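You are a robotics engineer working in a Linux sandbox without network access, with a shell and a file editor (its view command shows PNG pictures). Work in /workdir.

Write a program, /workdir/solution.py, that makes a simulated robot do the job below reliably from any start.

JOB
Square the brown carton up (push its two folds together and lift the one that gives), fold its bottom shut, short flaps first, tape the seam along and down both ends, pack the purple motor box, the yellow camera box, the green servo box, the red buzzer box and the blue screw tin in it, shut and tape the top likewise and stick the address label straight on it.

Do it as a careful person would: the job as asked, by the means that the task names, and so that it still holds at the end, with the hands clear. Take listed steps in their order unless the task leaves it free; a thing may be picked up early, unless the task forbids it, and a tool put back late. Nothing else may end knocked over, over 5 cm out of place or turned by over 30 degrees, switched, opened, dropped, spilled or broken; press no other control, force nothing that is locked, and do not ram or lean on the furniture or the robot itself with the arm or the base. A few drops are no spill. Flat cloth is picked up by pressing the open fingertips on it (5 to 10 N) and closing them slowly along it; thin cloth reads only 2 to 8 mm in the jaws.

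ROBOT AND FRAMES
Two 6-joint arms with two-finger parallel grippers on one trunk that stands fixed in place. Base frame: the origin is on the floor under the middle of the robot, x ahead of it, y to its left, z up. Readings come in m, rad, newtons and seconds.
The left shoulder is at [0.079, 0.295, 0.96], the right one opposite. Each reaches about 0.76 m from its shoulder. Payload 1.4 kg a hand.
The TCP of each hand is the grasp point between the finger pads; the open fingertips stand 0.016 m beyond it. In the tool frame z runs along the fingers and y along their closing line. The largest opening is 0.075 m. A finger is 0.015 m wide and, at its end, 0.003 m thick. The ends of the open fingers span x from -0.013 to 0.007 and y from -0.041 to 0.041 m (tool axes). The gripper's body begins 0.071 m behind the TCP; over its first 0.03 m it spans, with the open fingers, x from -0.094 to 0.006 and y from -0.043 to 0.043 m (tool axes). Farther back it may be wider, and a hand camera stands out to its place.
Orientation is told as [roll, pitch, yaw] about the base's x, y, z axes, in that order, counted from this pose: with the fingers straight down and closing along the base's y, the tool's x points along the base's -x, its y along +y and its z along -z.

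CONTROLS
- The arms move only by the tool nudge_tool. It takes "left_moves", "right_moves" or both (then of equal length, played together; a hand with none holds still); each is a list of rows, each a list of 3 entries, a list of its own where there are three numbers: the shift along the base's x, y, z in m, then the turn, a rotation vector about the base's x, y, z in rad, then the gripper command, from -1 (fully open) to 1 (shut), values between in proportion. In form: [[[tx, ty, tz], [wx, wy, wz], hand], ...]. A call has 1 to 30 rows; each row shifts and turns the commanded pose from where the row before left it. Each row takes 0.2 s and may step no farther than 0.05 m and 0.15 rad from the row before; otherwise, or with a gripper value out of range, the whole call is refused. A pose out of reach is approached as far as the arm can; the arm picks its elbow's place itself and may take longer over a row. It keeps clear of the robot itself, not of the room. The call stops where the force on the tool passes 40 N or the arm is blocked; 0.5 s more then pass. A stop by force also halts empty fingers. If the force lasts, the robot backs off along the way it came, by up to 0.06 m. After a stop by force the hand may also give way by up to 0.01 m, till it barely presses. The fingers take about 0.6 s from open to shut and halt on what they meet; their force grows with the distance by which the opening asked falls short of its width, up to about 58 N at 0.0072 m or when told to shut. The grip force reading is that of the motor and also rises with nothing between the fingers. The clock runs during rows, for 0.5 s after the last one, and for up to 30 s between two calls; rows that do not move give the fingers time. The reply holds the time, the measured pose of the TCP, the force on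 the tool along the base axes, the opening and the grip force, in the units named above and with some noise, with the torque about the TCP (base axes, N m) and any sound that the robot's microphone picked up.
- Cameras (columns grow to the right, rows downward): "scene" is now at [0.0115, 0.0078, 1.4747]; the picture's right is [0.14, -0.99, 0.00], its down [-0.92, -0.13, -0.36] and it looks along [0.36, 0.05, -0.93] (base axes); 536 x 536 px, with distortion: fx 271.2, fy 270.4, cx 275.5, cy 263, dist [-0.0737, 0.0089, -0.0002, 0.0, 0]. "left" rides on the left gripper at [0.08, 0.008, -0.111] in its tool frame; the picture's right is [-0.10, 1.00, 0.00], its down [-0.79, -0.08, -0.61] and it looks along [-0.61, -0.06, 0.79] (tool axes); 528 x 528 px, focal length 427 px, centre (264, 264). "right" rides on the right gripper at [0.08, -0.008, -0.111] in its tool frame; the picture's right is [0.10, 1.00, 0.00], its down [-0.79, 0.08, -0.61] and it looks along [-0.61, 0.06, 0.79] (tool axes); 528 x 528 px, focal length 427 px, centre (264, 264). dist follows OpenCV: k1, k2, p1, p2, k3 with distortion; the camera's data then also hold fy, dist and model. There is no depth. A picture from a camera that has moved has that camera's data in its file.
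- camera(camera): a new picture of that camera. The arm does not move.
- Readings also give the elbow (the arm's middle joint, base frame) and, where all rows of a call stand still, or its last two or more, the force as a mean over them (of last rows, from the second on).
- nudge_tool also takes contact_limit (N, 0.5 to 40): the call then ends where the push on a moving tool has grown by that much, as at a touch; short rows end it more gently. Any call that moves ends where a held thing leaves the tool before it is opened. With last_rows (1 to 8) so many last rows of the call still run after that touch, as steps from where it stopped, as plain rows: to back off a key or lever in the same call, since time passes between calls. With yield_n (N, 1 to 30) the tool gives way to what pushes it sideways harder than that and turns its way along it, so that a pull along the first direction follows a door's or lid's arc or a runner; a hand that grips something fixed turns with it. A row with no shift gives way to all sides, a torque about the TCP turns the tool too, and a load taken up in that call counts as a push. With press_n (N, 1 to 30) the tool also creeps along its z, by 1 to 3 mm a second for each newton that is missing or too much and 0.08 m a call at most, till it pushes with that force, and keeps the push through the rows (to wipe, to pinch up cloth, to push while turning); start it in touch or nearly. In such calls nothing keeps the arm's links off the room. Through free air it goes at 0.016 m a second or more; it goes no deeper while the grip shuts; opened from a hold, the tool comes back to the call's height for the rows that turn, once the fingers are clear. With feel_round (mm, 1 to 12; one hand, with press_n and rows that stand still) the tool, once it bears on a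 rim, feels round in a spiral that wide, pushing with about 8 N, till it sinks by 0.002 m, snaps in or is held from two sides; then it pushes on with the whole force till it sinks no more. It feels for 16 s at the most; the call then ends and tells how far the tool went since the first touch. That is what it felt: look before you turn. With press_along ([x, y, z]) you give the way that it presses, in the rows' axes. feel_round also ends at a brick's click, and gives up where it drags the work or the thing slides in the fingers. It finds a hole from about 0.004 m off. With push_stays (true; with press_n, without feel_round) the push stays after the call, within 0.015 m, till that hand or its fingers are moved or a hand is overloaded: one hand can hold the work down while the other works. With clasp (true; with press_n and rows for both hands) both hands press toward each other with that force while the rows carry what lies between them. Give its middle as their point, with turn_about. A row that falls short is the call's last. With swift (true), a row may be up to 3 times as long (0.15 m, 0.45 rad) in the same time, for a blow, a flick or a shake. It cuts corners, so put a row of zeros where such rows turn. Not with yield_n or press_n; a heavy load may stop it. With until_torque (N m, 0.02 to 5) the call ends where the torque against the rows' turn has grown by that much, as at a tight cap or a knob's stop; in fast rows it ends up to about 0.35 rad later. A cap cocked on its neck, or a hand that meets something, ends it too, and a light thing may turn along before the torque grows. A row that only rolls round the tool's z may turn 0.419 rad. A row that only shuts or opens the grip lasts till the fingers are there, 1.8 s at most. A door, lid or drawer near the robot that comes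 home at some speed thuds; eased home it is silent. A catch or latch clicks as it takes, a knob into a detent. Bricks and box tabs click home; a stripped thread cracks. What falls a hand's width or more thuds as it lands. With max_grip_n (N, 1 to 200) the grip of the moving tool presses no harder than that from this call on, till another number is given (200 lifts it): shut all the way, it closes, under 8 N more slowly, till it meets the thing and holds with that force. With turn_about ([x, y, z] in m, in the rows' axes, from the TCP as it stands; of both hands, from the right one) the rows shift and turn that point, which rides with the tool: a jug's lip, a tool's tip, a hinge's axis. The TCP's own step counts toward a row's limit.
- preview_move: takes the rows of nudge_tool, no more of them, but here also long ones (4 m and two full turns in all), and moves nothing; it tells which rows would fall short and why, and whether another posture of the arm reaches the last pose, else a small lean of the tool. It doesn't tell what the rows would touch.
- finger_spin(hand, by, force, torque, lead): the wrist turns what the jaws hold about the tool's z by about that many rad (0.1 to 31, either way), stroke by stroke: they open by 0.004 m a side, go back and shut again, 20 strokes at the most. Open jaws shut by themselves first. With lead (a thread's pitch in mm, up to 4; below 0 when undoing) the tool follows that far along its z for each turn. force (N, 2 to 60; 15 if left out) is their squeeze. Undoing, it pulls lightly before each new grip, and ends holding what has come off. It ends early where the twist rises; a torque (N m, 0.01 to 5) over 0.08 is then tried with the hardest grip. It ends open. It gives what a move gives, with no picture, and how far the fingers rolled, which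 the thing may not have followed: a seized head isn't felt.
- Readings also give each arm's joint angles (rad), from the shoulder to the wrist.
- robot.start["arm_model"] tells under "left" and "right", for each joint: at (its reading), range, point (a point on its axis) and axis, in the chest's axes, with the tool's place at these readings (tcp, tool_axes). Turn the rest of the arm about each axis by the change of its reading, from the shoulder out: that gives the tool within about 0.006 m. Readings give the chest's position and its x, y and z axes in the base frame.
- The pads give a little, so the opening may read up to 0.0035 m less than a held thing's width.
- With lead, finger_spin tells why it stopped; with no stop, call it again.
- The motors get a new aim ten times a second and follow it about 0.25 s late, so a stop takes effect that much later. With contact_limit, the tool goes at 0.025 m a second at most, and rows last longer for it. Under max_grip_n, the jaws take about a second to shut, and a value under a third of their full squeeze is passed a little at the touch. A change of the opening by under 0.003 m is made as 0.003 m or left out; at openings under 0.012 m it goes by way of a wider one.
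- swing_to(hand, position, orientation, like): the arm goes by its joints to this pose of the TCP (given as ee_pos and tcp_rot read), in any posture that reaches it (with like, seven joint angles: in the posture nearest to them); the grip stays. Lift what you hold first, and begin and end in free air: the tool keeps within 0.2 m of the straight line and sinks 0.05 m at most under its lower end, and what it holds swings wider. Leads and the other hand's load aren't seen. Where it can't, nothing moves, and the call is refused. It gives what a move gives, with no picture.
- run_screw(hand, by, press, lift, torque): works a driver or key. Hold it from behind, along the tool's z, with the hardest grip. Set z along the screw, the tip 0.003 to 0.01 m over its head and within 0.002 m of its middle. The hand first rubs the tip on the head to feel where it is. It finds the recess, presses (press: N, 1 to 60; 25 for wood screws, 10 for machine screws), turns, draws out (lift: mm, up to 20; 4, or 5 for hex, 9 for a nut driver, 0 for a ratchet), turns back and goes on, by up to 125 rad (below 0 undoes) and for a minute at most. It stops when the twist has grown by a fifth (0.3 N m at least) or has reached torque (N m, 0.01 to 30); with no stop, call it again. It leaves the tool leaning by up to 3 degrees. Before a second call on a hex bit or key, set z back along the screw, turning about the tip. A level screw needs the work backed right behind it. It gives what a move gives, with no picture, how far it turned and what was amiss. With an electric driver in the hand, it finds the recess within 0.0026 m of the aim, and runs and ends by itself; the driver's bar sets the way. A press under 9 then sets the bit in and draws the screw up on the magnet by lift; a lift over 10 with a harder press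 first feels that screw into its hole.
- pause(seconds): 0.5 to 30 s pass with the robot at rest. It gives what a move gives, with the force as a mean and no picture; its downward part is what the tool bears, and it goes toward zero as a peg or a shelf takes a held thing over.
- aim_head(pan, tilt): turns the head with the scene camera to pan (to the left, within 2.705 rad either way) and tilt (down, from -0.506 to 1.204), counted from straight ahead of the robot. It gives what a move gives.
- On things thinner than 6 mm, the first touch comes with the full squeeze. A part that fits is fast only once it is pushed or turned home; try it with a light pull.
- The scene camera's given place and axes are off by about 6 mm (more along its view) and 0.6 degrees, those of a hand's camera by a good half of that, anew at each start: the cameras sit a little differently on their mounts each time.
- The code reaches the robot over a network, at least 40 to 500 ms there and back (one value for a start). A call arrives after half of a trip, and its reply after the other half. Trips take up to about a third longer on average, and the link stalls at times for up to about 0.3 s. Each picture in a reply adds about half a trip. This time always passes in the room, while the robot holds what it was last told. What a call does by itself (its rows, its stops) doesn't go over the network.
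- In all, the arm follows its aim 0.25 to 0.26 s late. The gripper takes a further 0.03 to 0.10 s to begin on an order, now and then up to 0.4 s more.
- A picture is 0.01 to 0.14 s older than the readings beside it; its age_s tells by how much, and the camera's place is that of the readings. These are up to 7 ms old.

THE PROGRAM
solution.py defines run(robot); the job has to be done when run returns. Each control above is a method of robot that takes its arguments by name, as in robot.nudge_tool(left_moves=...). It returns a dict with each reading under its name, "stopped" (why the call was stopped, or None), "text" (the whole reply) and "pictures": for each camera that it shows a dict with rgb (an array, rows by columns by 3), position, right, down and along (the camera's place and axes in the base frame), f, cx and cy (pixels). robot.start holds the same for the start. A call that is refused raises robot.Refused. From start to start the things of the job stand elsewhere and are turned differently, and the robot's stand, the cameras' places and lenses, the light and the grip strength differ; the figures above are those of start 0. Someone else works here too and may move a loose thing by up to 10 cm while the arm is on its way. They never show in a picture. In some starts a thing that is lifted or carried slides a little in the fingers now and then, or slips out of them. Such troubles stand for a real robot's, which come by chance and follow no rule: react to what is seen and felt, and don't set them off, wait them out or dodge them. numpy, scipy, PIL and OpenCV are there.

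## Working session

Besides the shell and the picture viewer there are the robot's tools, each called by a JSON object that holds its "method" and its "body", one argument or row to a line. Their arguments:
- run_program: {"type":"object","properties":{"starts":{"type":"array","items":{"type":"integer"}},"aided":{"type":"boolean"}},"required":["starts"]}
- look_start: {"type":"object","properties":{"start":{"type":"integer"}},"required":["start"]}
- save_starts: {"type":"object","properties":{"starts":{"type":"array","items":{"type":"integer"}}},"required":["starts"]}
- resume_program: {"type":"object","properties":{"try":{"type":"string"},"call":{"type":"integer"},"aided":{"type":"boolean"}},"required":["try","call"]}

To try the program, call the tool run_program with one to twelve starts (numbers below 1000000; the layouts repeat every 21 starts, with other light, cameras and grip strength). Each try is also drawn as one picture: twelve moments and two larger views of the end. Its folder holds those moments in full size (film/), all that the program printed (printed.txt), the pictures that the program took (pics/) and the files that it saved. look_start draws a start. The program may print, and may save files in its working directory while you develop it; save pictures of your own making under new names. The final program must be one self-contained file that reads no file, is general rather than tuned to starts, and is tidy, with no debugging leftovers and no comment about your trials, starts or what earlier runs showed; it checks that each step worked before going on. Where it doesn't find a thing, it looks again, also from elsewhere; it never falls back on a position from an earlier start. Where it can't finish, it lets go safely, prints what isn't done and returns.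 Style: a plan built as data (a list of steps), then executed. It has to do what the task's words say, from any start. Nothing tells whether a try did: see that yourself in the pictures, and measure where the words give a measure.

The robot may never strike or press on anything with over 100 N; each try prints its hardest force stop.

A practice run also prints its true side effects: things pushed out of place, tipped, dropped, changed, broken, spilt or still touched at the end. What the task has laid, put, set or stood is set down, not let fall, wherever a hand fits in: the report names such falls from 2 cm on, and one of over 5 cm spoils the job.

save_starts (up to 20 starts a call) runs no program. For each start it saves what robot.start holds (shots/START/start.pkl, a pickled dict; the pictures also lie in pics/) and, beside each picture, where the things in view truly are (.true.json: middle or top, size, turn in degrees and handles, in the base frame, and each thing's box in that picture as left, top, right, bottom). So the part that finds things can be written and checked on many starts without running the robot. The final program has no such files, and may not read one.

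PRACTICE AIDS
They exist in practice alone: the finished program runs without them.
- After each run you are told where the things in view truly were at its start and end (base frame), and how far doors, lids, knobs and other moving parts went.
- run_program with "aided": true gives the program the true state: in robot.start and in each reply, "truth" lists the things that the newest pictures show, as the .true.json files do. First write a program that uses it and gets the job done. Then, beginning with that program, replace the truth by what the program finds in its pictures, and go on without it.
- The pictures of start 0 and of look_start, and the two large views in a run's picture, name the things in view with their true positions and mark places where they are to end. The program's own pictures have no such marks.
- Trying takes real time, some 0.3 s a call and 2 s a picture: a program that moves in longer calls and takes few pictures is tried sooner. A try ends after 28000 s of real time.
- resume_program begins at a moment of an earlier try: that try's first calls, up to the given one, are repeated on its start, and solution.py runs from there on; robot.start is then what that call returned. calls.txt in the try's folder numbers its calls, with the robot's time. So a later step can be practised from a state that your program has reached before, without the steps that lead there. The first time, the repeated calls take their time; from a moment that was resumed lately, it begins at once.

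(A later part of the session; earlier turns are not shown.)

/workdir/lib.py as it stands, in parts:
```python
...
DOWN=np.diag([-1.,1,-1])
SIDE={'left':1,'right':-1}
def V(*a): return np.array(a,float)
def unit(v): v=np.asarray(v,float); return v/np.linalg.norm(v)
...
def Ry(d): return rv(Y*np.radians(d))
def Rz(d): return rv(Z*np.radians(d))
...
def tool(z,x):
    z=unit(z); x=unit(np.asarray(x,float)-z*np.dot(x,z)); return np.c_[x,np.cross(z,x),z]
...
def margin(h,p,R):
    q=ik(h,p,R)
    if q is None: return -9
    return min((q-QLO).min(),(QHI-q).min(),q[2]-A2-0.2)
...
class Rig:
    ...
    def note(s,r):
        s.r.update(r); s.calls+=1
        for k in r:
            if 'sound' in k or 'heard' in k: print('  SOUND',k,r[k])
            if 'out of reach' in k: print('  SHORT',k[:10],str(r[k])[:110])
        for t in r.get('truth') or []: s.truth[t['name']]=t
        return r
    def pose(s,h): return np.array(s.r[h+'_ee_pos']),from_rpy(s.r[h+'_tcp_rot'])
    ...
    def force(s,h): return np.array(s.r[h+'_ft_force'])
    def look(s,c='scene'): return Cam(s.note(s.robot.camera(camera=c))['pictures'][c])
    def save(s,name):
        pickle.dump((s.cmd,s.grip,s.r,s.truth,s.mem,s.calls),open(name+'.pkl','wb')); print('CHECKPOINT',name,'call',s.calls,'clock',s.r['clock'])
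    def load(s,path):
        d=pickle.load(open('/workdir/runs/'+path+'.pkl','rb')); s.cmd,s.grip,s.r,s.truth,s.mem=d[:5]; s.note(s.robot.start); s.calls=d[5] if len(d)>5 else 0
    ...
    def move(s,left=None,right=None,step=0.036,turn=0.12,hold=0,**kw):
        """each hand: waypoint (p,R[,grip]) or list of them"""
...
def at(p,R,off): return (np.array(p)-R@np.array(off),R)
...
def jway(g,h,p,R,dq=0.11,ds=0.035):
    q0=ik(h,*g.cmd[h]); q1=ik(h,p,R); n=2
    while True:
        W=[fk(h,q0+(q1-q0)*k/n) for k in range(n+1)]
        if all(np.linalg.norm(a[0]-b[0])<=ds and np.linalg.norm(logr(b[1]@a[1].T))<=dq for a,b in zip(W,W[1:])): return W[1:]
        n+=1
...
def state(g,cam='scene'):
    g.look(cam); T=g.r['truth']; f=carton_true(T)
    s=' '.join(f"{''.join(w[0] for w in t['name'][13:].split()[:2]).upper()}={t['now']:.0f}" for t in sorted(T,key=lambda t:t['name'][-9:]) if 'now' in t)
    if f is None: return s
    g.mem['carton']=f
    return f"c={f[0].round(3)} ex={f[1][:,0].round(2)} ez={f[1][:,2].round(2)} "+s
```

{"method": "resume_program", "body": {
  "try": "032_start4",
  "call": 95,
  "aided": true
}}

```text
start 4: the program ran to its end; ended at 189 s after 30 calls; force stops 0; side effects: pc carton left is still touched; picture: runs/033_start4/film.png
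truly, at the start (base frame, m): brown carton middle [0.453, 0.122, 0.742], turned -90.0 degrees; purple motor box middle [0.457, 0.342, 0.764], turned 11.0 degrees; brown carton inside top [0.414, 0.122, 0.818], turned -90.0 degrees; yellow camera box middle [0.638, -0.199, 0.758], turned -35.0 degrees; green servo box middle [0.503, -0.2, 0.757], turned -158.0 degrees; red buzzer box middle [0.374, 0.324, 0.753], turned 97.0 degrees; blue screw tin middle [0.631, -0.108, 0.756], turned -2.0 degrees; address label middle [0.608, 0.371, 0.815], turned -114.0 degrees; brown carton left bottom flap middle [0.373, 0.157, 0.748], turned to 0.0 degrees (shut 90.0, open 0.0); brown carton front bottom flap middle [0.37, 0.122, 0.742], turned to 0.0 degrees (shut 90.0, open 0.0); brown carton left wall middle [0.453, 0.157, 0.748], turned to 2.0 degrees (shut 90.0, open 0.0); brown carton left top flap middle [0.533, 0.158, 0.748], turned to 0.0 degrees (shut 90.0, open 0.0); red tape gun middle [0.534, -0.318, 0.769], turned 3.0 degrees; brown carton front top flap middle [0.537, 0.122, 0.742], turned to 0.0 degrees (shut 90.0, open 0.0); brown carton back bottom flap middle [0.37, -0.028, 0.751], turned to 0.0 degrees (shut 90.0, open 0.0); brown carton back wall middle [0.454, -0.028, 0.751], turned to 178.0 degrees (shut 90.0, open 0.0)
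truly, at the end (base frame, m): brown carton middle [0.264, 0.043, 0.842], turned -29.0 degrees; purple motor box middle [0.457, 0.342, 0.764], turned 11.0 degrees; brown carton inside top [0.29, 0.111, 0.89], turned -29.0 degrees; yellow camera box middle [0.638, -0.199, 0.758], turned -35.0 degrees; green servo box middle [0.503, -0.2, 0.757], turned -158.0 degrees; red buzzer box middle [0.374, 0.324, 0.753], turned 97.0 degrees; blue screw tin middle [0.631, -0.108, 0.756], turned -2.0 degrees; address label middle [0.608, 0.371, 0.815], turned -114.0 degrees; brown carton right wall middle [0.413, 0.042, 0.88], turned to 71.1 degrees (shut 90.0, open 0.0); brown carton right bottom flap middle [0.394, 0.041, 0.958], turned to -1.4 degrees (shut 90.0, open 0.0); brown carton back bottom flap middle [0.349, 0.141, 0.949], turned to 11.5 degrees (shut 90.0, open 0.0); brown carton back wall middle [0.373, 0.148, 0.87], turned to 108.9 degrees (shut 90.0, open 0.0); brown carton right top flap middle [0.433, 0.041, 0.802], turned to -0.0 degrees (shut 90.0, open 0.0); brown carton back top flap middle [0.393, 0.148, 0.788], turned to -0.1 degrees (shut 90.0, open 0.0); brown carton front bottom flap middle [0.243, 0.042, 0.923], turned to -1.1 degrees (shut 90.0, open 0.0); brown carton left bottom flap middle [0.204, 0.149, 0.91], turned to 0.8 degrees (shut 90.0, open 0.0)
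truly, parts that move: brown carton left bottom flap turns from 90 (shut) to 0 (open) degrees: 0 at the start, 0 to 6.5 on the way, 0.8 at the end; brown carton front bottom flap turns from 90 (shut) to 0 (open) degrees: 0 at the start, -2.3 to 0.1 on the way, -1.1 at the end; brown carton left wall turns from 90 (shut) to 0 (open) degrees: 2 at the start, 2 to 91.3 on the way, 71 at the end; brown carton left top flap turns from 90 (shut) to 0 (open) degrees: 0 at the start, 0 to 1.3 on the way, 1.3 at the end; brown carton front top flap turns from 90 (shut) to 0 (open) degrees: 0 at the start, 0 to 3.6 on the way, 0.3 at the end; brown carton back bottom flap turns from 90 (shut) to 0 (open) degrees: 0 at the start, -18.6 to 30.3 on the way, 11.5 at the end; brown carton back wall turns from 90 (shut) to 0 (open) degrees: 178 at the start, 88.7 to 178 on the way, 108.9 at the end; brown carton right bottom flap turns from 90 (shut) to 0 (open) degrees: -0 at the start, -4.9 to -0 on the way, -1.4 at the end
c=[0.457 0.082 0.861] ex=[ 0.03  1.   -0.  ] ez=[ 0.01 -0.   -1.  ] RT=-0 BW=104 RW=76 LW=76 LB=0 RB=-1 FB=0 BB=11
30 [3.3 4.5 6.1] [-3.5 -7.   3. ] c=[0.422 0.093 0.861] ex=[-0.32  0.95 -0.  ] ez=[ 0.03  0.01 -1.  ] RT=-0 BW=131 RW=49 LW=49 RB=-4 LB=6 BB=10 FB=-2 119.0
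60 [5.6 0.5 1.1] [-5.  -4.6 -0.2] c=[0.4   0.101 0.861] ex=[-0.64  0.77 -0.  ] ez=[ 0.02  0.01 -1.  ] RT=-0 BW=132 RW=48 LW=48 RB=-3 BB=8 LB=1 FB=-1 120.5
90 [-0.5  2.1  3.4] [-0.5 -4.1  5.3] c=[0.38  0.101 0.86 ] ex=[-0.8   0.59 -0.03] ez=[ 0.03  0.   -1.  ] BT=-0 RT=-0 BW=135 RW=45 BB=10 RB=-5 FB=-1 LB=1 122.1
CHECKPOINT a call 107 clock 122.1
15 [-6.  -1.2 -1.5] [4.8 3.4 1. ] c=[0.374 0.104 0.861] ex=[-0.74  0.67 -0.02] ez=[ 0.02  0.   -1.  ] RT=-0 BT=0 BW=115 RW=65 BB=10 RB=-2 LB=1 FB=-1 125.1
90 [-0.4  2.   3.4] [-1.1 -3.   5.9] c=[0.355 0.099 0.861] ex=[-0.82  0.57 -0.02] ez=[ 0.02  0.   -1.  ] RT=-0 BT=-0 BW=115 RW=65 BB=11 RB=-2 FB=-1 LB=1 127.8
15 [-6.  -0.9 -2.2] [4.6 3.5 0.5] c=[0.323 0.096 0.857] ex=[-0.79  0.58 -0.21] ez=[ 0.26  0.01 -0.97] RT=-0 BT=-0 BW=109 RW=71 RB=-1 BB=12 FB=-1 LB=1 161.0
130 [-0.5  0.9  2.6] [1.4 1.6 1.4] c=[0.323 0.095 0.857] ex=[-0.8   0.57 -0.19] ez=[ 0.23  0.01 -0.97] RT=-0 BT=-0 FT=0 BW=109 RW=71 LW=71 BB=12 RB=-1 164.9
55 [ 1.2 -0.3 -2.5] [ 0.4  0.9 -3.6] c=[0.323 0.096 0.857] ex=[-0.79  0.58 -0.21] ez=[ 0.26  0.   -0.97] RT=-0 BT=-0 BW=109 RW=71 RB=-1 BB=12 FB=-1 LB=1 167.9
130 [-0.4 -1.4  2.5] [0.5 1.3 2.4] c=[0.323 0.096 0.858] ex=[-0.8   0.57 -0.19] ez=[ 0.23  0.01 -0.97] RT=-0 BT=-0 FT=0 BW=109 RW=71 LW=71 BB=12 RB=-1 170.6
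55 [ 0.2 -0.7 -2.4] [ 0.5  0.6 -3.9] c=[0.323 0.096 0.857] ex=[-0.79  0.58 -0.21] ez=[ 0.26  0.   -0.97] RT=-0 BT=-0 BW=109 RW=71 RB=-1 BB=12 FB=-1 LB=1 188.9
CHECKPOINT b call 125 clock 188.9
```

```bash
cd /workdir
cat > solution.py <<'EOF'
import sys; sys.path.insert(0,'/workdir')
from lib import *
H={'left':(V(0.452,0.195,0.903),Rz(-11)@Y),'right':(V(0.46,-0.028,0.903),Rz(-11)@-Y)}
def fold(h,a,dz=-0.004):
    c,n=H[h]; tilt=np.radians(np.interp(a,[70,130],[22,0])); a=np.radians(a); d=-np.sin(a)*n+np.cos(a)*Z
    m=unit(np.cross(n,Z))*SIDE[h]
    R=tool(-Z*np.cos(tilt)-n*np.sin(tilt)+m*0.25,-n)
    return at(c+0.076*d+dz*Z+m*0.01,R,V(-0.030,0,0.0))
if __name__=='__main__':
  for h in SIDE: print(h,[float(round(margin(h,*fold(h,a)),2)) for a in range(-20,135,20)])
def run(robot):
    g=Rig(robot); g.load('032_start4/b')
    g.move(left=(g.cmd['left'][0]+V(-0.15,0.3,0.03),None,1),right=(None,None,1))
    for h in ('right','left'):
        g.move(**{h:jway(g,h,*fold(h,0,0.035))},hold=1)
        def go(A,dz=-0.004,**kw): g.move(**{h:[fold(h,a,dz) for a in A]},step=0.008,**kw); print(A[-1],g.force(h),state(g),g.r['clock'])
        go([0]); go([10,20]); go([30,40]); go([50,60]); go([75,90]); g.look(h)
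        go([90],0.07); go([90]); g.note(robot.pause(seconds=20)); go([90],0.07)
        go([90,105,120,130]); g.look(h); go([110],0.09)
        g.move(**{h:(V(0.35,0.3*SIDE[h],1.02),None)})
        g.save(h)
EOF
python3 solution.py
```

```text
left [0.46, 0.48, 0.54, 0.48, 0.43, 0.38, 0.34, 0.31]
right [-0.16, -0.2, -0.24, -0.28, -0.3, -0.32, -0.35, -0.38]
```

```bash
cd /workdir && python3 - <<'EOF'
s=open('solution.py').read()
s=s.replace("m*0.25,-n)","m*0.25,-n-m*(0.7 if h=='right' else 0.0))")
open('solution.py','w').write(s)
EOF
python3 solution.py
```

```text
left [0.46, 0.48, 0.54, 0.48, 0.43, 0.38, 0.34, 0.31]
right [0.45, 0.4, 0.36, 0.33, 0.3, 0.28, 0.24, 0.22]
```

{"method": "resume_program", "body": {
  "try": "032_start4",
  "call": 95,
  "aided": true
}}

```text
start 4: the program ran to its end; ended at 216 s after 51 calls; force stops 1, the hardest at 44 N; side effects: none; picture: runs/034_start4/film.png
truly, at the start (base frame, m): brown carton middle [0.453, 0.122, 0.742], turned -90.0 degrees; purple motor box middle [0.457, 0.342, 0.764], turned 11.0 degrees; brown carton inside top [0.414, 0.122, 0.818], turned -90.0 degrees; yellow camera box middle [0.638, -0.199, 0.758], turned -35.0 degrees; green servo box middle [0.503, -0.2, 0.757], turned -158.0 degrees; red buzzer box middle [0.374, 0.324, 0.753], turned 97.0 degrees; blue screw tin middle [0.631, -0.108, 0.756], turned -2.0 degrees; address label middle [0.608, 0.371, 0.815], turned -114.0 degrees; brown carton left bottom flap middle [0.373, 0.157, 0.748], turned to 0.0 degrees (shut 90.0, open 0.0); brown carton front bottom flap middle [0.37, 0.122, 0.742], turned to 0.0 degrees (shut 90.0, open 0.0); brown carton left wall middle [0.453, 0.157, 0.748], turned to 2.0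 degrees (shut 90.0, open 0.0); brown carton left top flap middle [0.533, 0.158, 0.748], turned to 0.0 degrees (shut 90.0, open 0.0); red tape gun middle [0.534, -0.318, 0.769], turned 3.0 degrees; brown carton front top flap middle [0.537, 0.122, 0.742], turned to 0.0 degrees (shut 90.0, open 0.0); brown carton back bottom flap middle [0.37, -0.028, 0.751], turned to 0.0 degrees (shut 90.0, open 0.0); brown carton back wall middle [0.454, -0.028, 0.751], turned to 178.0 degrees (shut 90.0, open 0.0)
truly, at the end (base frame, m): brown carton middle [0.336, -0.086, 0.857], turned -90.0 degrees; purple motor box middle [0.457, 0.342, 0.764], turned 11.0 degrees; brown carton inside top [0.412, -0.087, 0.899], turned -90.0 degrees; yellow camera box middle [0.638, -0.199, 0.758], turned -35.0 degrees; green servo box middle [0.511, -0.223, 0.757], turned -130.0 degrees; red buzzer box middle [0.374, 0.324, 0.753], turned 97.0 degrees; address label middle [0.608, 0.371, 0.815], turned -114.0 degrees; brown carton right bottom flap middle [0.408, -0.214, 0.939], turned to -1.5 degrees (shut 90.0, open 0.0); brown carton right wall middle [0.411, -0.213, 0.859], turned to 78.6 degrees (shut 90.0, open 0.0); brown carton front bottom flap middle [0.334, -0.086, 0.941], turned to 0.1 degrees (shut 90.0, open 0.0); brown carton back bottom flap middle [0.478, -0.116, 0.944], turned to 9.6 degrees (shut 90.0, open 0.0); brown carton right top flap middle [0.413, -0.213, 0.779], turned to -0.1 degrees (shut 90.0, open 0.0); brown carton back wall middle [0.487, -0.116, 0.861], turned to 101.4 degrees (shut 90.0, open 0.0); brown carton left bottom flap middle [0.41, 0.011, 0.939], turned to 0.1 degrees (shut 90.0, open 0.0); brown carton front top flap middle [0.339, -0.086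, 0.773], turned to 0.7 degrees (shut 90.0, open 0.0); red tape gun middle [0.534, -0.318, 0.769], turned 3.0 degrees
truly, parts that move: brown carton left bottom flap turns from 90 (shut) to 0 (open) degrees: 0 at the start, 0 to 0.1 on the way, 0.1 at the end; brown carton front bottom flap turns from 90 (shut) to 0 (open) degrees: 0 at the start, 0 to 0.1 on the way, 0.1 at the end; brown carton left wall turns from 90 (shut) to 0 (open) degrees: 2 at the start, 2 to 78.6 on the way, 78.6 at the end; brown carton left top flap turns from 90 (shut) to 0 (open) degrees: 0 at the start, 0 to 0.7 on the way, 0.7 at the end; brown carton front top flap turns from 90 (shut) to 0 (open) degrees: 0 at the start, 0 to 0.8 on the way, 0.7 at the end; brown carton back bottom flap turns from 90 (shut) to 0 (open) degrees: 0 at the start, 0 to 10.8 on the way, 9.6 at the end; brown carton back wall turns from 90 (shut) to 0 (open) degrees: 178 at the start, 101.4 to 178 on the way, 101.4 at the end; brown carton right bottom flap turns from 90 (shut) to 0 (open) degrees: -1.1 at the start, -2.3 to 0.1 on the way, -1.5 at the end
06 0.86 ] ex=[ 0.08  1.   -0.03] ez=[-0.04 -0.02 -1.  ] BT=18 BW=116 RW=64 LW=64 BB=11 RB=-2 FB=0 LB=0 124.7
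90 [-7.3 -6.1 -2.1] c=[0.494 0.106 0.861] ex=[ 0.26  0.97 -0.  ] ez=[ 0.01 -0.01 -1.  ] RT=-1 BW=107 RW=73 LW=73 RB=-1 BB=11 FB=0 LB=0 127.5
90 [-4.1 -3.9 34. ] c=[0.514 0.103 0.859] ex=[ 0.27  0.96 -0.02] ez=[-0.04 -0.01 -1.  ] BT=19 BW=110 RW=70 LW=70 BB=11 RB=-1 FB=0 LB=0 130.2
90 [-7.6 -5.3 -2.5] c=[0.504 0.1   0.861] ex=[ 0.32  0.95 -0.  ] ez=[ 0.01 -0.   -1.  ] RT=-2 BW=107 RW=73 LW=73 RB=-1 FB=0 BB=10 LB=0 153.5
  STOPPED stopped in row 16 (right hand): the force on the tool passed its limit at 44 N (the readings ar
130 [ 1.3  1.4 12.8] c=[0.525 0.103 0.86 ] ex=[ 0.34  0.94 -0.02] ez=[-0.04 -0.01 -1.  ] BT=18 BW=112 RW=68 LW=68 BB=10 RB=-1 FB=0 LB=0 157.3
110 [-5.1 -3.7 -2.5] c=[0.509 0.09  0.867] ex=[0.38 0.92 0.06] ez=[ 0.04  0.05 -1.  ] RT=-1 FT=1 BW=106 RW=74 LW=74 FB=0 RB=-2 BB=10 LB=0 159.7
CHECKPOINT right call 121 clock 162.6
0 [ 1.  -0.4  0.6] c=[ 0.411 -0.102  0.859] ex=[0.06 1.   0.  ] ez=[ 0.03 -0.   -1.  ] RT=-0 LT=1 BW=101 RW=79 LW=79 RB=-2 LB=0 FB=0 BB=10 170.8
20 [ 6.5 -0.5  0.9] c=[ 0.411 -0.102  0.859] ex=[0.06 1.   0.  ] ez=[ 0.03 -0.   -1.  ] LT=1 RT=-0 BW=101 RW=79 LW=79 RB=-2 LB=0 FB=0 BB=10 172.3
40 [ 6.5  0.5 -0.1] c=[ 0.411 -0.102  0.859] ex=[0.06 1.   0.  ] ez=[ 0.03 -0.   -1.  ] LT=1 RT=-0 BW=101 RW=79 LW=79 LB=0 RB=-2 FB=0 BB=10 173.8
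60 [0.2 0.8 1.4] c=[ 0.411 -0.102  0.859] ex=[0.06 1.   0.  ] ez=[ 0.03 -0.   -1.  ] LT=1 RT=-0 BW=101 RW=79 LW=79 LB=0 RB=-2 FB=0 BB=10 175.3
90 [0.2 0.5 0.9] c=[ 0.411 -0.101  0.859] ex=[0.07 1.   0.01] ez=[ 0.02  0.   -1.  ] LT=1 FT=1 BW=101 RW=79 LW=79 LB=0 RB=-2 FB=0 BB=10 177.2
90 [-0.7 -0.8 -3. ] c=[ 0.411 -0.102  0.859] ex=[0.07 1.   0.  ] ez=[ 0.03 -0.   -1.  ] LT=1 RT=-0 FT=1 BT=8 BW=101 RW=79 LW=79 LB=0 RB=-2 FB=0 BB=10 180.0
90 [0.5 0.9 2.4] c=[ 0.411 -0.102  0.859] ex=[0.07 1.   0.  ] ez=[ 0.03 -0.   -1.  ] LT=1 FT=1 RT=-0 BT=8 BW=101 RW=79 LW=79 LB=0 RB=-2 FB=0 BB=10 182.7
90 [-0.1  0.5 -2.6] c=[ 0.411 -0.102  0.859] ex=[0.07 1.   0.  ] ez=[ 0.03 -0.   -1.  ] LT=1 RT=-0 FT=1 BT=8 BW=101 RW=79 LW=79 LB=0 RB=-2 FB=0 BB=10 205.9
130 [-0.4  0.2  2.5] c=[ 0.411 -0.102  0.859] ex=[0.07 1.   0.  ] ez=[ 0.03 -0.   -1.  ] LT=1 FT=1 BT=8 RT=-0 BW=101 RW=79 LW=79 RB=-2 LB=0 FB=0 BB=10 210.3
110 [ 0.5 -0.5 -3. ] c=[ 0.411 -0.102  0.859] ex=[0.07 1.   0.  ] ez=[ 0.03 -0.   -1.  ] LT=1 RT=-0 FT=1 BT=8 BW=101 RW=79 LW=79 LB=0 RB=-2 FB=0 BB=10 214.3
CHECKPOINT left call 146 clock 216.4
```

```bash
cd /workdir && head -7 runs/034_start4/printed.txt | cut -c1-200; python3 - <<'EOF'
import cv2,glob,numpy as np
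F=sorted(glob.glob('/workdir/runs/034_start4/pics/*scene.png'))
ims=[cv2.resize(cv2.imread(f)[130:350,150:420],None,fx=1.8,fy=1.8,interpolation=cv2.INTER_CUBIC) for f in F[1:7]]
print(len(ims))
cv2.imwrite('/workdir/v/a.png',np.vstack([np.hstack(ims[:3]),np.hstack(ims[3:6])]))
EOF
```

```text
0 [-0.5 -1.4 13. ] c=[0.467 0.091 0.861] ex=[ 0.04  1.   -0.01] ez=[ 0.01 -0.01 -1.  ] RT=-0 BT=5 BW=105 RW=75 RB=-0 BB=11 FB=0 LB=0 118.3
20 [-4.6 -3.4  1.7] c=[0.467 0.094 0.861] ex=[ 0.04  1.   -0.01] ez=[ 0.01 -0.01 -1.  ] RT=-0 BT=2 BW=104 RW=76 RB=-0 BB=11 FB=0 LB=0 119.8
40 [-4.7 -4.4  7. ] c=[0.466 0.095 0.861] ex=[ 0.02  1.   -0.  ] ez=[ 0.01 -0.   -1.  ] RT=-0 BW=104 RW=76 LW=76 RB=-0 BB=11 FB=0 LB=0 121.3
60 [-2.6 -4.7 20.8] c=[0.47  0.094 0.861] ex=[ 0.03  1.   -0.01] ez=[-0.01 -0.01 -1.  ] BT=6 BW=105 RW=75 LW=75 BB=11 RB=-0 FB=0 LB=0 122.8
90 [-3.6 -9.6 28.4] c=[0.492 0.106 0.86 ] ex=[ 0.08  1.   -0.03] ez=[-0.04 -0.02 -1.  ] BT=18 BW=116 RW=64 LW=64 BB=11 RB=-2 FB=0 LB=0 124.7
90 [-7.3 -6.1 -2.1] c=[0.494 0.106 0.861] ex=[ 0.26  0.97 -0.  ] ez=[ 0.01 -0.01 -1.  ] RT=-1 BW=107 RW=73 LW=73 RB=-1 BB=11 FB=0 LB=0 127.5
90 [-4.1 -3.9 34. ] c=[0.514 0.103 0.859] ex=[ 0.27  0.96 -0.02] ez=[-0.04 -0.01 -1.  ] BT=19 BW=110 RW=70 LW=70 BB=11 RB=-1 FB=0 LB=0 130.2
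6
```

View /workdir/v/a.png

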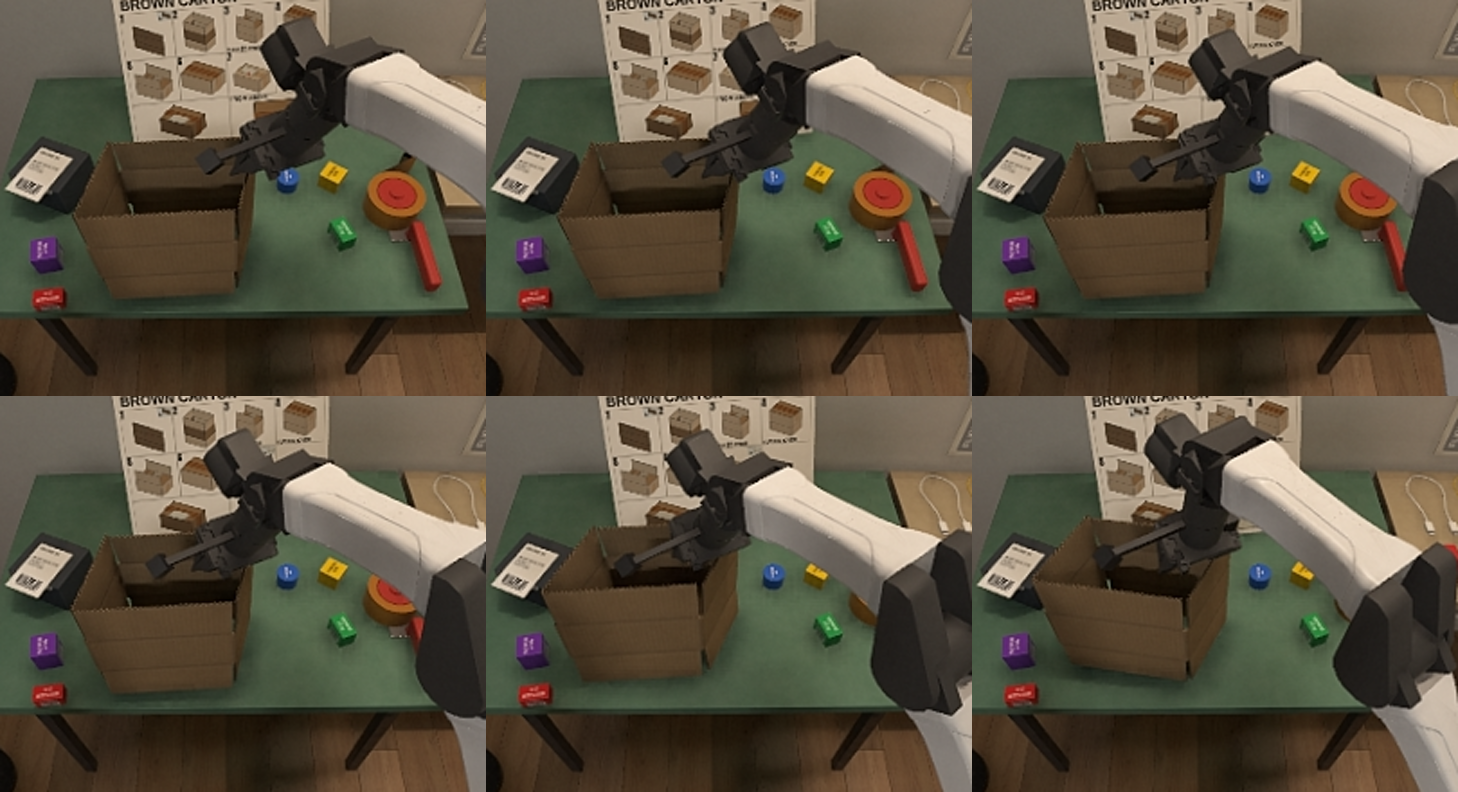

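```bash
cd /workdir
cat > solution.py <<'EOF'
import sys; sys.path.insert(0,'/workdir')
from lib import *
def pinchR(psi,pitch,s=1):
    p=np.radians(pitch); return Rz(psi)@tool(V(np.sin(p),0,-np.cos(p)),s*Y)
def tumble(P,psi,al,pitch,s=1):
    B=P+Rz(psi)@Ry(al)@V(-0.163,0,0.155); R=pinchR(psi,pitch,s); return B-0.058*R[:,2],R
def fold(g,h,a,r=0.06,gap=0.002):
    c,R=g.mem['f']; n=R[:,0]*SIDE[h]; c=c+n*0.112+Z*0.042
    a=np.radians(a); d=-np.sin(a)*n+np.cos(a)*Z; o=np.cos(a)*n+np.sin(a)*Z
    R=tool(-Z*np.cos(0.65)-n*np.sin(0.65)+X*0.15,n)
    return at(c+r*d+gap*o,R,V(-0.002,0,0.016))
def run(robot):
    g=Rig(robot); g.load('032_start4/a'); h='left'
    P0=V(0.587,0.136,0.74); P1=V(0.40,0.136,0.74)
    for w in [[tumble(P0,0,20,60),tumble((P0+P1)/2,0,22,58)],[tumble(P1+X*0.03,0,28,52),tumble(P1,0,36,46)],[tumble(P1,0,46,38),tumble(P1,0,57,30),tumble(P1,0,68,28)]]:
        g.move(left=w,step=0.015,turn=0.06); print(state(g))
    R=g.cmd[h][1]
    g.move(left=(None,None,0.2),hold=3); print(state(g))
    g.move(left=[(P1+Ry(a)@V(-0.163-0.058,0,0.155),R) for a in (75,82,90)],step=0.01); print(state(g))
    g.move(left=(g.cmd[h][0]+V(-0.01,0,0.06),R)); print(state(g)); g.mem['f']=g.mem['carton']
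    g.save('a')
    g.move(left=(g.cmd['left'][0]+V(-0.05,0.15,0.03),None,1),right=(None,None,1))
    g.move(**{h:jway(g,h,fold(g,h,0,gap=0.04)[0]+Z*0.04,fold(g,h,0)[1]) for h in SIDE})
    g.move(**{h:fold(g,h,0,gap=0.02) for h in SIDE}); print(state(g))
    g.save('b')
    def go(A,**kw): g.move(**{h:[fold(g,h,a) for a in A] for h in SIDE},step=0.01,**kw); print(A[-1],g.force('left'),g.force('right'),state(g),g.r['clock'])
    go([0,15,30]); go([45,60]); go([75,90])
    if g.truth['brown carton left bottom flap']['now']<50: return
    g.save('c')
    go([75,60,45,30,15]); go([30,45,60,75,90]); g.note(robot.pause(seconds=30)); go([75,60,45,30,15])
    go([30,45,60,75,90,105,120,130]); g.look('left'); g.look('right');  go([115,100,85,70,55])
    go([70,85,100,115,130]);  g.note(robot.pause(seconds=15)); go([115,100,85,70,55])
    g.save('d')
EOF
```

```text
(no output)
```

{"method": "resume_program", "body": {
  "try": "032_start4",
  "call": 74,
  "aided": true
}}

```text
start 4: the program ran to its end; ended at 184 s after 40 calls; force stops 4, the hardest at 49 N; side effects: pc carton left bottom is still touched; pc carton front bottom is still touched; picture: runs/035_start4/film.png
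truly, at the start (base frame, m): brown carton middle [0.453, 0.122, 0.742], turned -90.0 degrees; purple motor box middle [0.457, 0.342, 0.764], turned 11.0 degrees; brown carton inside top [0.414, 0.122, 0.818], turned -90.0 degrees; yellow camera box middle [0.638, -0.199, 0.758], turned -35.0 degrees; green servo box middle [0.503, -0.2, 0.757], turned -158.0 degrees; red buzzer box middle [0.374, 0.324, 0.753], turned 97.0 degrees; blue screw tin middle [0.631, -0.108, 0.756], turned -2.0 degrees; address label middle [0.608, 0.371, 0.815], turned -114.0 degrees; brown carton left bottom flap middle [0.373, 0.157, 0.748], turned to 0.0 degrees (shut 90.0, open 0.0); brown carton front bottom flap middle [0.37, 0.122, 0.742], turned to 0.0 degrees (shut 90.0, open 0.0); brown carton left wall middle [0.453, 0.157, 0.748], turned to 2.0 degrees (shut 90.0, open 0.0); brown carton left top flap middle [0.533, 0.158, 0.748], turned to 0.0 degrees (shut 90.0, open 0.0); red tape gun middle [0.534, -0.318, 0.769], turned 3.0 degrees; brown carton front top flap middle [0.537, 0.122, 0.742], turned to 0.0 degrees (shut 90.0, open 0.0); brown carton back bottom flap middle [0.37, -0.028, 0.751], turned to 0.0 degrees (shut 90.0, open 0.0); brown carton back wall middle [0.454, -0.028, 0.751], turned to 178.0 degrees (shut 90.0, open 0.0)
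truly, at the end (base frame, m): brown carton middle [0.477, 0.123, 0.858], turned -69.0 degrees; purple motor box middle [0.457, 0.342, 0.764], turned 11.0 degrees; brown carton inside top [0.548, 0.15, 0.897], turned -69.0 degrees; yellow camera box middle [0.638, -0.199, 0.758], turned -35.0 degrees; green servo box middle [0.503, -0.2, 0.757], turned -158.0 degrees; red buzzer box middle [0.374, 0.324, 0.753], turned 97.0 degrees; blue screw tin middle [0.631, -0.108, 0.756], turned -2.0 degrees; address label middle [0.608, 0.371, 0.815], turned -114.0 degrees; brown carton left bottom flap middle [0.504, 0.179, 0.924], turned to 48.9 degrees (shut 90.0, open 0.0); brown carton left wall middle [0.512, 0.207, 0.858], turned to 52.6 degrees (shut 90.0, open 0.0); brown carton front bottom flap middle [0.45, 0.113, 0.929], turned to -47.8 degrees (shut 90.0, open 0.0); brown carton right bottom flap middle [0.59, 0.0, 0.937], turned to 3.4 degrees (shut 90.0, open 0.0); brown carton right wall middle [0.59, -0.002, 0.858], turned to 52.6 degrees (shut 90.0, open 0.0); brown carton back bottom flap middle [0.627, 0.083, 0.941], turned to -4.7 degrees (shut 90.0, open 0.0); brown carton back wall middle [0.624, 0.082, 0.858], turned to 127.3 degrees (shut 90.0, open 0.0); brown carton left top flap middle [0.512, 0.207, 0.778], turned to 0.1 degrees (shut 90.0, open 0.0)
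truly, parts that move: brown carton left bottom flap turns from 90 (shut) to 0 (open) degrees: 0 at the start, 0 to 54.6 on the way, 48.9 at the end; brown carton front bottom flap turns from 90 (shut) to 0 (open) degrees: 0 at the start, -47.8 to 0.1 on the way, -47.8 at the end; brown carton left wall turns from 90 (shut) to 0 (open) degrees: 2 at the start, 2 to 91.3 on the way, 52.6 at the end; brown carton left top flap turns from 90 (shut) to 0 (open) degrees: 0 at the start, -0.1 to 1.6 on the way, 0.1 at the end; brown carton front top flap turns from 90 (shut) to 0 (open) degrees: 0 at the start, -0.2 to 3.6 on the way, -0.2 at the end; brown carton back bottom flap turns from 90 (shut) to 0 (open) degrees: 0 at the start, -18.6 to 1.5 on the way, -4.7 at the end; brown carton back wall turns from 90 (shut) to 0 (open) degrees: 178 at the start, 88.7 to 178 on the way, 127.3 at the end; brown carton right bottom flap turns from 90 (shut) to 0 (open) degrees: -0 at the start, -0 to 15.7 on the way, 3.4 at the end
1 -0.92] BT=-1 BW=93 RW=87 LW=87 BB=-4 LB=0 RB=-0 FB=0
c=[0.472 0.135 0.861] ex=[-0.  1. -0.] ez=[-0. -0. -1.] BT=-1 BW=94 RW=86 LW=86 BB=-4 LB=0 RB=-0 FB=0
c=[0.474 0.135 0.861] ex=[ 0.  1. -0.] ez=[-0. -0. -1.] BT=-1 BW=94 RW=86 LW=86 BB=-4 LB=0 RB=-0 FB=0
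CHECKPOINT a call 86 clock 108.5
c=[0.474 0.136 0.862] ex=[-0.  1. -0.] ez=[ 0. -0. -1.] RT=-0 LT=1 RW=86 LW=86 LB=0 RB=-0 FB=0 BB=-4
CHECKPOINT b call 90 clock 115.0
30 [5.6 6.3 3.6] [ -6.3 -10.7  -1.2] c=[0.473 0.132 0.861] ex=[-0.01  1.   -0.  ] ez=[ 0. -0. -1.] RT=-0 BW=94 RW=86 LW=86 RB=16 LB=22 FB=0 BB=-4 116.8
60 [-0.6  7.7 12.7] [-2.1 -6.9  2.4] c=[0.511 0.124 0.862] ex=[-0.19  0.98 -0.01] ez=[-0.02 -0.01 -1.  ] LT=1 BW=119 RW=61 LW=61 LB=40 RB=14 FB=-21 BB=-5 118.3
90 [-4.7 12.9 25.9] [ 0.8 -6.5 10.9] c=[0.525 0.123 0.861] ex=[-0.19  0.98 -0.01] ez=[-0.02 -0.01 -1.  ] LT=1 BW=119 RW=61 LW=61 LB=55 RB=9 FB=-39 BB=-5 119.8
CHECKPOINT c call 96 clock 119.8
15 [-5.2 -0.6 -1.8] [6.8 5.3 0.2] c=[0.518 0.095 0.877] ex=[-0.29  0.95 -0.14] ez=[-0.   -0.15 -0.99] RT=-1 BW=105 RW=75 LW=75 LB=26 RB=5 FB=-35 BB=-5 122.5
90 [-3.7 12.6 24.3] [ 1.1 -8.4 14.5] c=[0.529 0.111 0.86 ] ex=[-0.14  0.99 -0.01] ez=[-0.03 -0.02 -1.  ] LT=1 BW=121 RW=59 LW=59 LB=53 FB=-41 RB=6 BB=-5 125.2
15 [-6.2 -1.5 -1.4] [6.4 4.5 1.2] c=[0.518 0.088 0.875] ex=[-0.28  0.96 -0.1 ] ez=[-0.05 -0.12 -0.99] FT=-0 BW=105 RW=75 LW=75 LB=30 FB=-36 RB=4 BB=-5 158.5
  STOPPED stopped in row 15 (left hand): the force on the tool passed its limit at 45 N (the readings are
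130 [-4.7  5.4 11.5] [-6.9 -7.3  6.5] c=[0.541 0.1   0.858] ex=[-0.17  0.99 -0.01] ez=[-0.03 -0.02 -1.  ] LT=1 BW=127 RW=52 LW=52 LB=48 FB=-46 RB=3 BB=-5 162.2
  STOPPED stopped in row 6 (left hand): the force on the tool passed its limit at 49 N (the readings are 
55 [-5.6  7.3 14.7] [-8.1 -7.  10.4] c=[0.543 0.1   0.858] ex=[-0.17  0.99 -0.01] ez=[-0.03 -0.02 -1.  ] LT=2 BW=127 RW=53 LW=53 LB=49 FB=-46 RB=3 BB=-5 164.2
  STOPPED stopped in row 10 (left hand): the force on the tool passed its limit at 49 N (the readings are
130 [-5.6  6.7 13. ] [-6.2 -6.7  6.3] c=[0.546 0.097 0.858] ex=[-0.18  0.98 -0.01] ez=[-0.03 -0.02 -1.  ] LT=-0 BW=128 RW=52 LW=52 LB=48 FB=-47 RB=3 BB=-5 166.8
  STOPPED stopped in row 6 (left hand): the force on the tool passed its limit at 43 N (the readings are 
55 [-3.4  6.8 15.8] [-2.4 -5.2  9.9] c=[0.548 0.097 0.858] ex=[-0.17  0.98 -0.01] ez=[-0.03 -0.02 -1.  ] LT=0 BW=127 RW=53 LW=53 LB=49 FB=-48 RB=3 BB=-5 184.2
CHECKPOINT d call 114 clock 184.2
```

```bash
cd /workdir
cat > solution.py <<'EOF'
import sys; sys.path.insert(0,'/workdir')
from lib import *
PATH=[(0.004,0.10),(0.008,0.072),(0.006,0.062),(0.002,0.054),(-0.006,0.046),(-0.016,0.038),(-0.028,0.028),(-0.038,0.016),(-0.045,0.002)]
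MORE=[(-0.046,-0.012),(-0.042,-0.026),(-0.038,-0.034)]
def wedge(f,h,o,z,pitch=22,tilt=0):
    c,R=f; n=R[:,0]*SIDE[h]; m=unit(np.cross(n,Z))*SIDE[h]; c=c+n*0.1135+Z*0.042
    R=tool(-Z+m*np.tan(np.radians(pitch))-n*np.tan(np.radians(tilt)),n)
    return at(c+n*o+Z*z+m*0.02,R,V(-0.010,0,0.016))
if __name__=='__main__':
    f=pickle.load(open('runs/035_start4/a.pkl','rb'))[4]['f']
    for h in SIDE: print([float(round(margin(h,*wedge(f,h,*a,pitch=22 if h=='left' else 30,tilt=0 if h=='left' else 12)),2)) for a in PATH])
def run(robot):
    g=Rig(robot); g.load('035_start4/a'); f=g.mem['f']; h='left'
    g.move(left=(g.cmd['left'][0]+V(-0.05,0.05,0.03),None,1),right=(None,None,1))
    g.move(left=jway(g,h,*wedge(f,h,0.008,0.10)),hold=1)
    def go(A,**kw): g.move(**{h:[wedge(f,h,*a,**kw) for a in A]},step=0.005); print(A[-1],g.force(h),((g.pose(h)[0]-g.cmd[h][0])*1000).round(),state(g)[:24],' '.join(w for w in state(g).split() if w[:2] in('LW','LB','RB','FB','BB','BT')))
    for a in PATH[1:]: go([a])
    g.save('a')
    if g.truth['brown carton left bottom flap']['now']<50: return
    up=(-0.03,0.09)
    go([up]); go(PATH[-3:]); g.note(robot.pause(seconds=30)); go([up])
    go(PATH[-3:]); go(MORE,tilt=25); go([up]); go(PATH[-3:]); go(MORE,tilt=25); g.note(robot.pause(seconds=15)); go([up])
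    g.save('b')
EOF
python3 solution.py
```

```text
[0.47, 0.58, 0.62, 0.65, 0.68, 0.7, 0.73, 0.77, 0.81]
[0.44, 0.61, 0.65, 0.67, 0.66, 0.64, 0.6, 0.58, 0.58]
```

{"method": "resume_program", "body": {
  "try": "035_start4",
  "call": 86,
  "aided": true
}}

```text
start 4: the program ran to its end; ended at 211 s after 55 calls; force stops 0; side effects: none; picture: runs/036_start4/film.png
truly, at the start (base frame, m): brown carton middle [0.453, 0.122, 0.742], turned -90.0 degrees; purple motor box middle [0.457, 0.342, 0.764], turned 11.0 degrees; brown carton inside top [0.414, 0.122, 0.818], turned -90.0 degrees; yellow camera box middle [0.638, -0.199, 0.758], turned -35.0 degrees; green servo box middle [0.503, -0.2, 0.757], turned -158.0 degrees; red buzzer box middle [0.374, 0.324, 0.753], turned 97.0 degrees; blue screw tin middle [0.631, -0.108, 0.756], turned -2.0 degrees; address label middle [0.608, 0.371, 0.815], turned -114.0 degrees; brown carton left bottom flap middle [0.373, 0.157, 0.748], turned to 0.0 degrees (shut 90.0, open 0.0); brown carton front bottom flap middle [0.37, 0.122, 0.742], turned to 0.0 degrees (shut 90.0, open 0.0); brown carton left wall middle [0.453, 0.157, 0.748], turned to 2.0 degrees (shut 90.0, open 0.0); brown carton left top flap middle [0.533, 0.158, 0.748], turned to 0.0 degrees (shut 90.0, open 0.0); red tape gun middle [0.534, -0.318, 0.769], turned 3.0 degrees; brown carton front top flap middle [0.537, 0.122, 0.742], turned to 0.0 degrees (shut 90.0, open 0.0); brown carton back bottom flap middle [0.37, -0.028, 0.751], turned to 0.0 degrees (shut 90.0, open 0.0); brown carton back wall middle [0.454, -0.028, 0.751], turned to 178.0 degrees (shut 90.0, open 0.0)
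truly, at the end (base frame, m): brown carton middle [0.408, 0.072, 0.861], turned -87.0 degrees; purple motor box middle [0.457, 0.342, 0.764], turned 11.0 degrees; brown carton inside top [0.485, 0.076, 0.901], turned -87.0 degrees; yellow camera box middle [0.638, -0.199, 0.758], turned -35.0 degrees; green servo box middle [0.503, -0.2, 0.757], turned -158.0 degrees; red buzzer box middle [0.374, 0.324, 0.753], turned 97.0 degrees; blue screw tin middle [0.631, -0.108, 0.756], turned -2.0 degrees; address label middle [0.608, 0.371, 0.815], turned -114.0 degrees; brown carton left bottom flap middle [0.479, 0.166, 0.938], turned to 25.5 degrees (shut 90.0, open 0.0); brown carton left wall middle [0.479, 0.182, 0.861], turned to 85.9 degrees (shut 90.0, open 0.0); brown carton right bottom flap middle [0.491, -0.041, 0.941], turned to -0.0 degrees (shut 90.0, open 0.0); brown carton right wall middle [0.491, -0.041, 0.861], turned to 85.9 degrees (shut 90.0, open 0.0); brown carton back bottom flap middle [0.564, 0.07, 0.945], turned to -3.9 degrees (shut 90.0, open 0.0); brown carton front bottom flap middle [0.407, 0.072, 0.945], turned to -1.4 degrees (shut 90.0, open 0.0); brown carton back wall middle [0.562, 0.07, 0.861], turned to 94.1 degrees (shut 90.0, open 0.0); brown carton left top flap middle [0.479, 0.182, 0.782], turned to 1.2 degrees (shut 90.0, open 0.0)
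truly, parts that move: brown carton left bottom flap turns from 90 (shut) to 0 (open) degrees: 0 at the start, 0 to 51.2 on the way, 25.5 at the end; brown carton front bottom flap turns from 90 (shut) to 0 (open) degrees: 0 at the start, -1.7 to 0.1 on the way, -1.4 at the end; brown carton left wall turns from 90 (shut) to 0 (open) degrees: 2 at the start, 2 to 89.7 on the way, 85.9 at the end; brown carton left top flap turns from 90 (shut) to 0 (open) degrees: 0 at the start, 0 to 1.2 on the way, 1.2 at the end; brown carton front top flap turns from 90 (shut) to 0 (open) degrees: 0 at the start, -0.6 to 1.7 on the way, 0.8 at the end; brown carton back bottom flap turns from 90 (shut) to 0 (open) degrees: 0 at the start, -18.6 to 1.5 on the way, -3.9 at the end; brown carton back wall turns from 90 (shut) to 0 (open) degrees: 178 at the start, 90.3 to 178 on the way, 94.1 at the end; brown carton right bottom flap turns from 90 (shut) to 0 (open) degrees: -0 at the start, -0 to -0 on the way, -0 at the end
(0.008, 0.072) [ 5.9 -2.2  2.2] [-3. -0. -2.] c=[0.474 0.135 0.861] ex BT=-1 LW=86 LB=0 BB=-4 FB=0 RB=-0
(0.006, 0.062) [ 1.4 -0.1  7.5] [1. 0. 4.] c=[0.478 0.135 0.861] ex BT=2 LW=86 LB=0 BB=-4 FB=0 RB=-0
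(0.002, 0.054) [-1.6  0.4 11. ] [ 7.  3. 11.] c=[0.483 0.135 0.861] ex BT=6 LW=86 LB=1 BB=-4 FB=0 RB=-0
(-0.006, 0.046) [-2.7  0.8 15.7] [14.  1. 17.] c=[0.491 0.135 0.861] ex BT=11 LW=86 LB=9 BB=-4 FB=0 RB=-0
(-0.016, 0.038) [-1.3 -0.4 12.6] [19. -2. 18.] c=[0.493 0.138 0.861] ex BT=5 LW=87 LB=27 BB=-4 FB=0 RB=-0
(-0.028, 0.028) [-0.1  1.5  5.3] [ 9. -1.  8.] c=[0.488 0.138 0.861] ex BT=1 LW=86 LB=42 BB=-4 FB=0 RB=-0
(-0.038, 0.016) [-0.5  1.9  6.8] [4. 3. 6.] c=[0.487 0.127 0.861] ex BT=1 LW=85 LB=48 FB=-1 BB=-4 RB=-0
(-0.045, 0.002) [0.6 2.8 8.7] [5. 4. 8.] c=[0.485 0.11  0.861] ex BT=1 LW=86 LB=51 FB=-2 BB=-4 RB=-0
CHECKPOINT a call 112 clock 123.3
(-0.03, 0.09) [-1.   0.8 -2.8] [ 2. -2. -2.] c=[0.483 0.084 0.861] ex LW=85 LB=25 RB=-0 FB=-2 BB=-4
(-0.045, 0.002) [-1.1 -0.3  6. ] [ 1. -4.  3.] c=[0.483 0.085 0.861] ex LW=85 LB=47 FB=-2 BB=-4 RB=-0
(-0.03, 0.09) [ 0.8 -1.4 -2.9] [ 2. -1. -4.] c=[0.485 0.074 0.861] ex LW=86 LB=25 RB=-0 FB=-2 BB=-4
(-0.045, 0.002) [-1.2  0.4  5.9] [ 1. -3.  2.] c=[0.485 0.073 0.861] ex BT=1 LW=86 LB=45 RB=-0 FB=-2 BB=-4
(-0.038, -0.034) [-0.5  0.5  3. ] [-2. -1. -0.] c=[0.484 0.074 0.861] ex LW=86 LB=30 RB=-0 FB=-2 BB=-4
(-0.03, 0.09) [-5.2  1.9 -3.5] [ 0. -2. -0.] c=[0.485 0.071 0.861] ex LW=86 LB=26 RB=-0 FB=-1 BB=-4
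(-0.045, 0.002) [-0.7  0.2  5. ] [-0. -3.  3.] c=[0.485 0.07  0.861] ex BT=1 LW=86 LB=43 RB=-0 FB=-1 BB=-4
(-0.038, -0.034) [-0.3  0.8  3. ] [-2.  0.  0.] c=[0.485 0.072 0.861] ex LW=86 LB=26 RB=-0 FB=-1 BB=-4
(-0.03, 0.09) [-1.   1.1 -0.7] [ 1. -3.  1.] c=[0.485 0.07  0.861] ex LW=86 LB=26 RB=-0 BB=-4 FB=-1
CHECKPOINT b call 141 clock 210.6
```

```bash
cd /workdir && cat > solution.py <<'EOF'
import sys; sys.path.insert(0,'/workdir')
from lib import *
PATH=[(0.010,0.066),(0.006,0.060),(0.000,0.055),(-0.008,0.051),(-0.016,0.048),(-0.024,0.044),(-0.032,0.038),(-0.038,0.028),(-0.040,0.014),(-0.040,-0.002)]
MORE=[(-0.040,-0.014),(-0.040,-0.026),(-0.038,-0.036)]
def wedge(f,h,o,z,pitch=18,tilt=0):
    c,R=f; n=R[:,0]*SIDE[h]; m=unit(np.cross(n,Z))*SIDE[h]; c=c+n*0.1135+Z*0.042
    R=tool(-Z+m*np.tan(np.radians(pitch))-n*np.tan(np.radians(tilt)),n)
    return at(c+n*o+Z*z+m*0.005,R,V(-0.010,0,0.016))
def run(robot):
    g=Rig(robot); g.load('035_start4/a'); f=g.mem['f']; h='left'
    g.move(left=(g.cmd['left'][0]+V(-0.05,0.05,0.03),None,1),right=(None,None,1))
    g.move(left=jway(g,h,*wedge(f,h,0.010,0.10)),hold=1)
    corr=np.zeros(3)
    def go(A,see=True,**kw):
        W=[wedge(f,h,*a,**kw) for a in A]
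        g.move(**{h:[(p+corr,R) for p,R in W]},step=0.005); e=g.pose(h)[0]-W[-1][0]; corr[0]-=0.7*e[0]
        if see: s=state(g); print(A[-1],g.force(h),(e*1000).round(),s[:21],' '.join(w for w in s.split() if w[:2] in('LW','LB','FB','BB','BT')))
    for a in PATH: go([a])
    g.save('a')
    if g.truth['brown carton left bottom flap']['now']<70: return
    up=(-0.04,0.075)
    go([up]); go(PATH[-1:]); g.note(robot.pause(seconds=30)); go([up])
    go(PATH[-1:],0); go(MORE,tilt=25); go([(-0.04,0.0),up]); go(PATH[-1:],0); go(MORE,0,tilt=25); g.note(robot.pause(seconds=15)); go([(-0.04,0.0),up])
    g.save('b')
EOF
```

```text
(no output)
```

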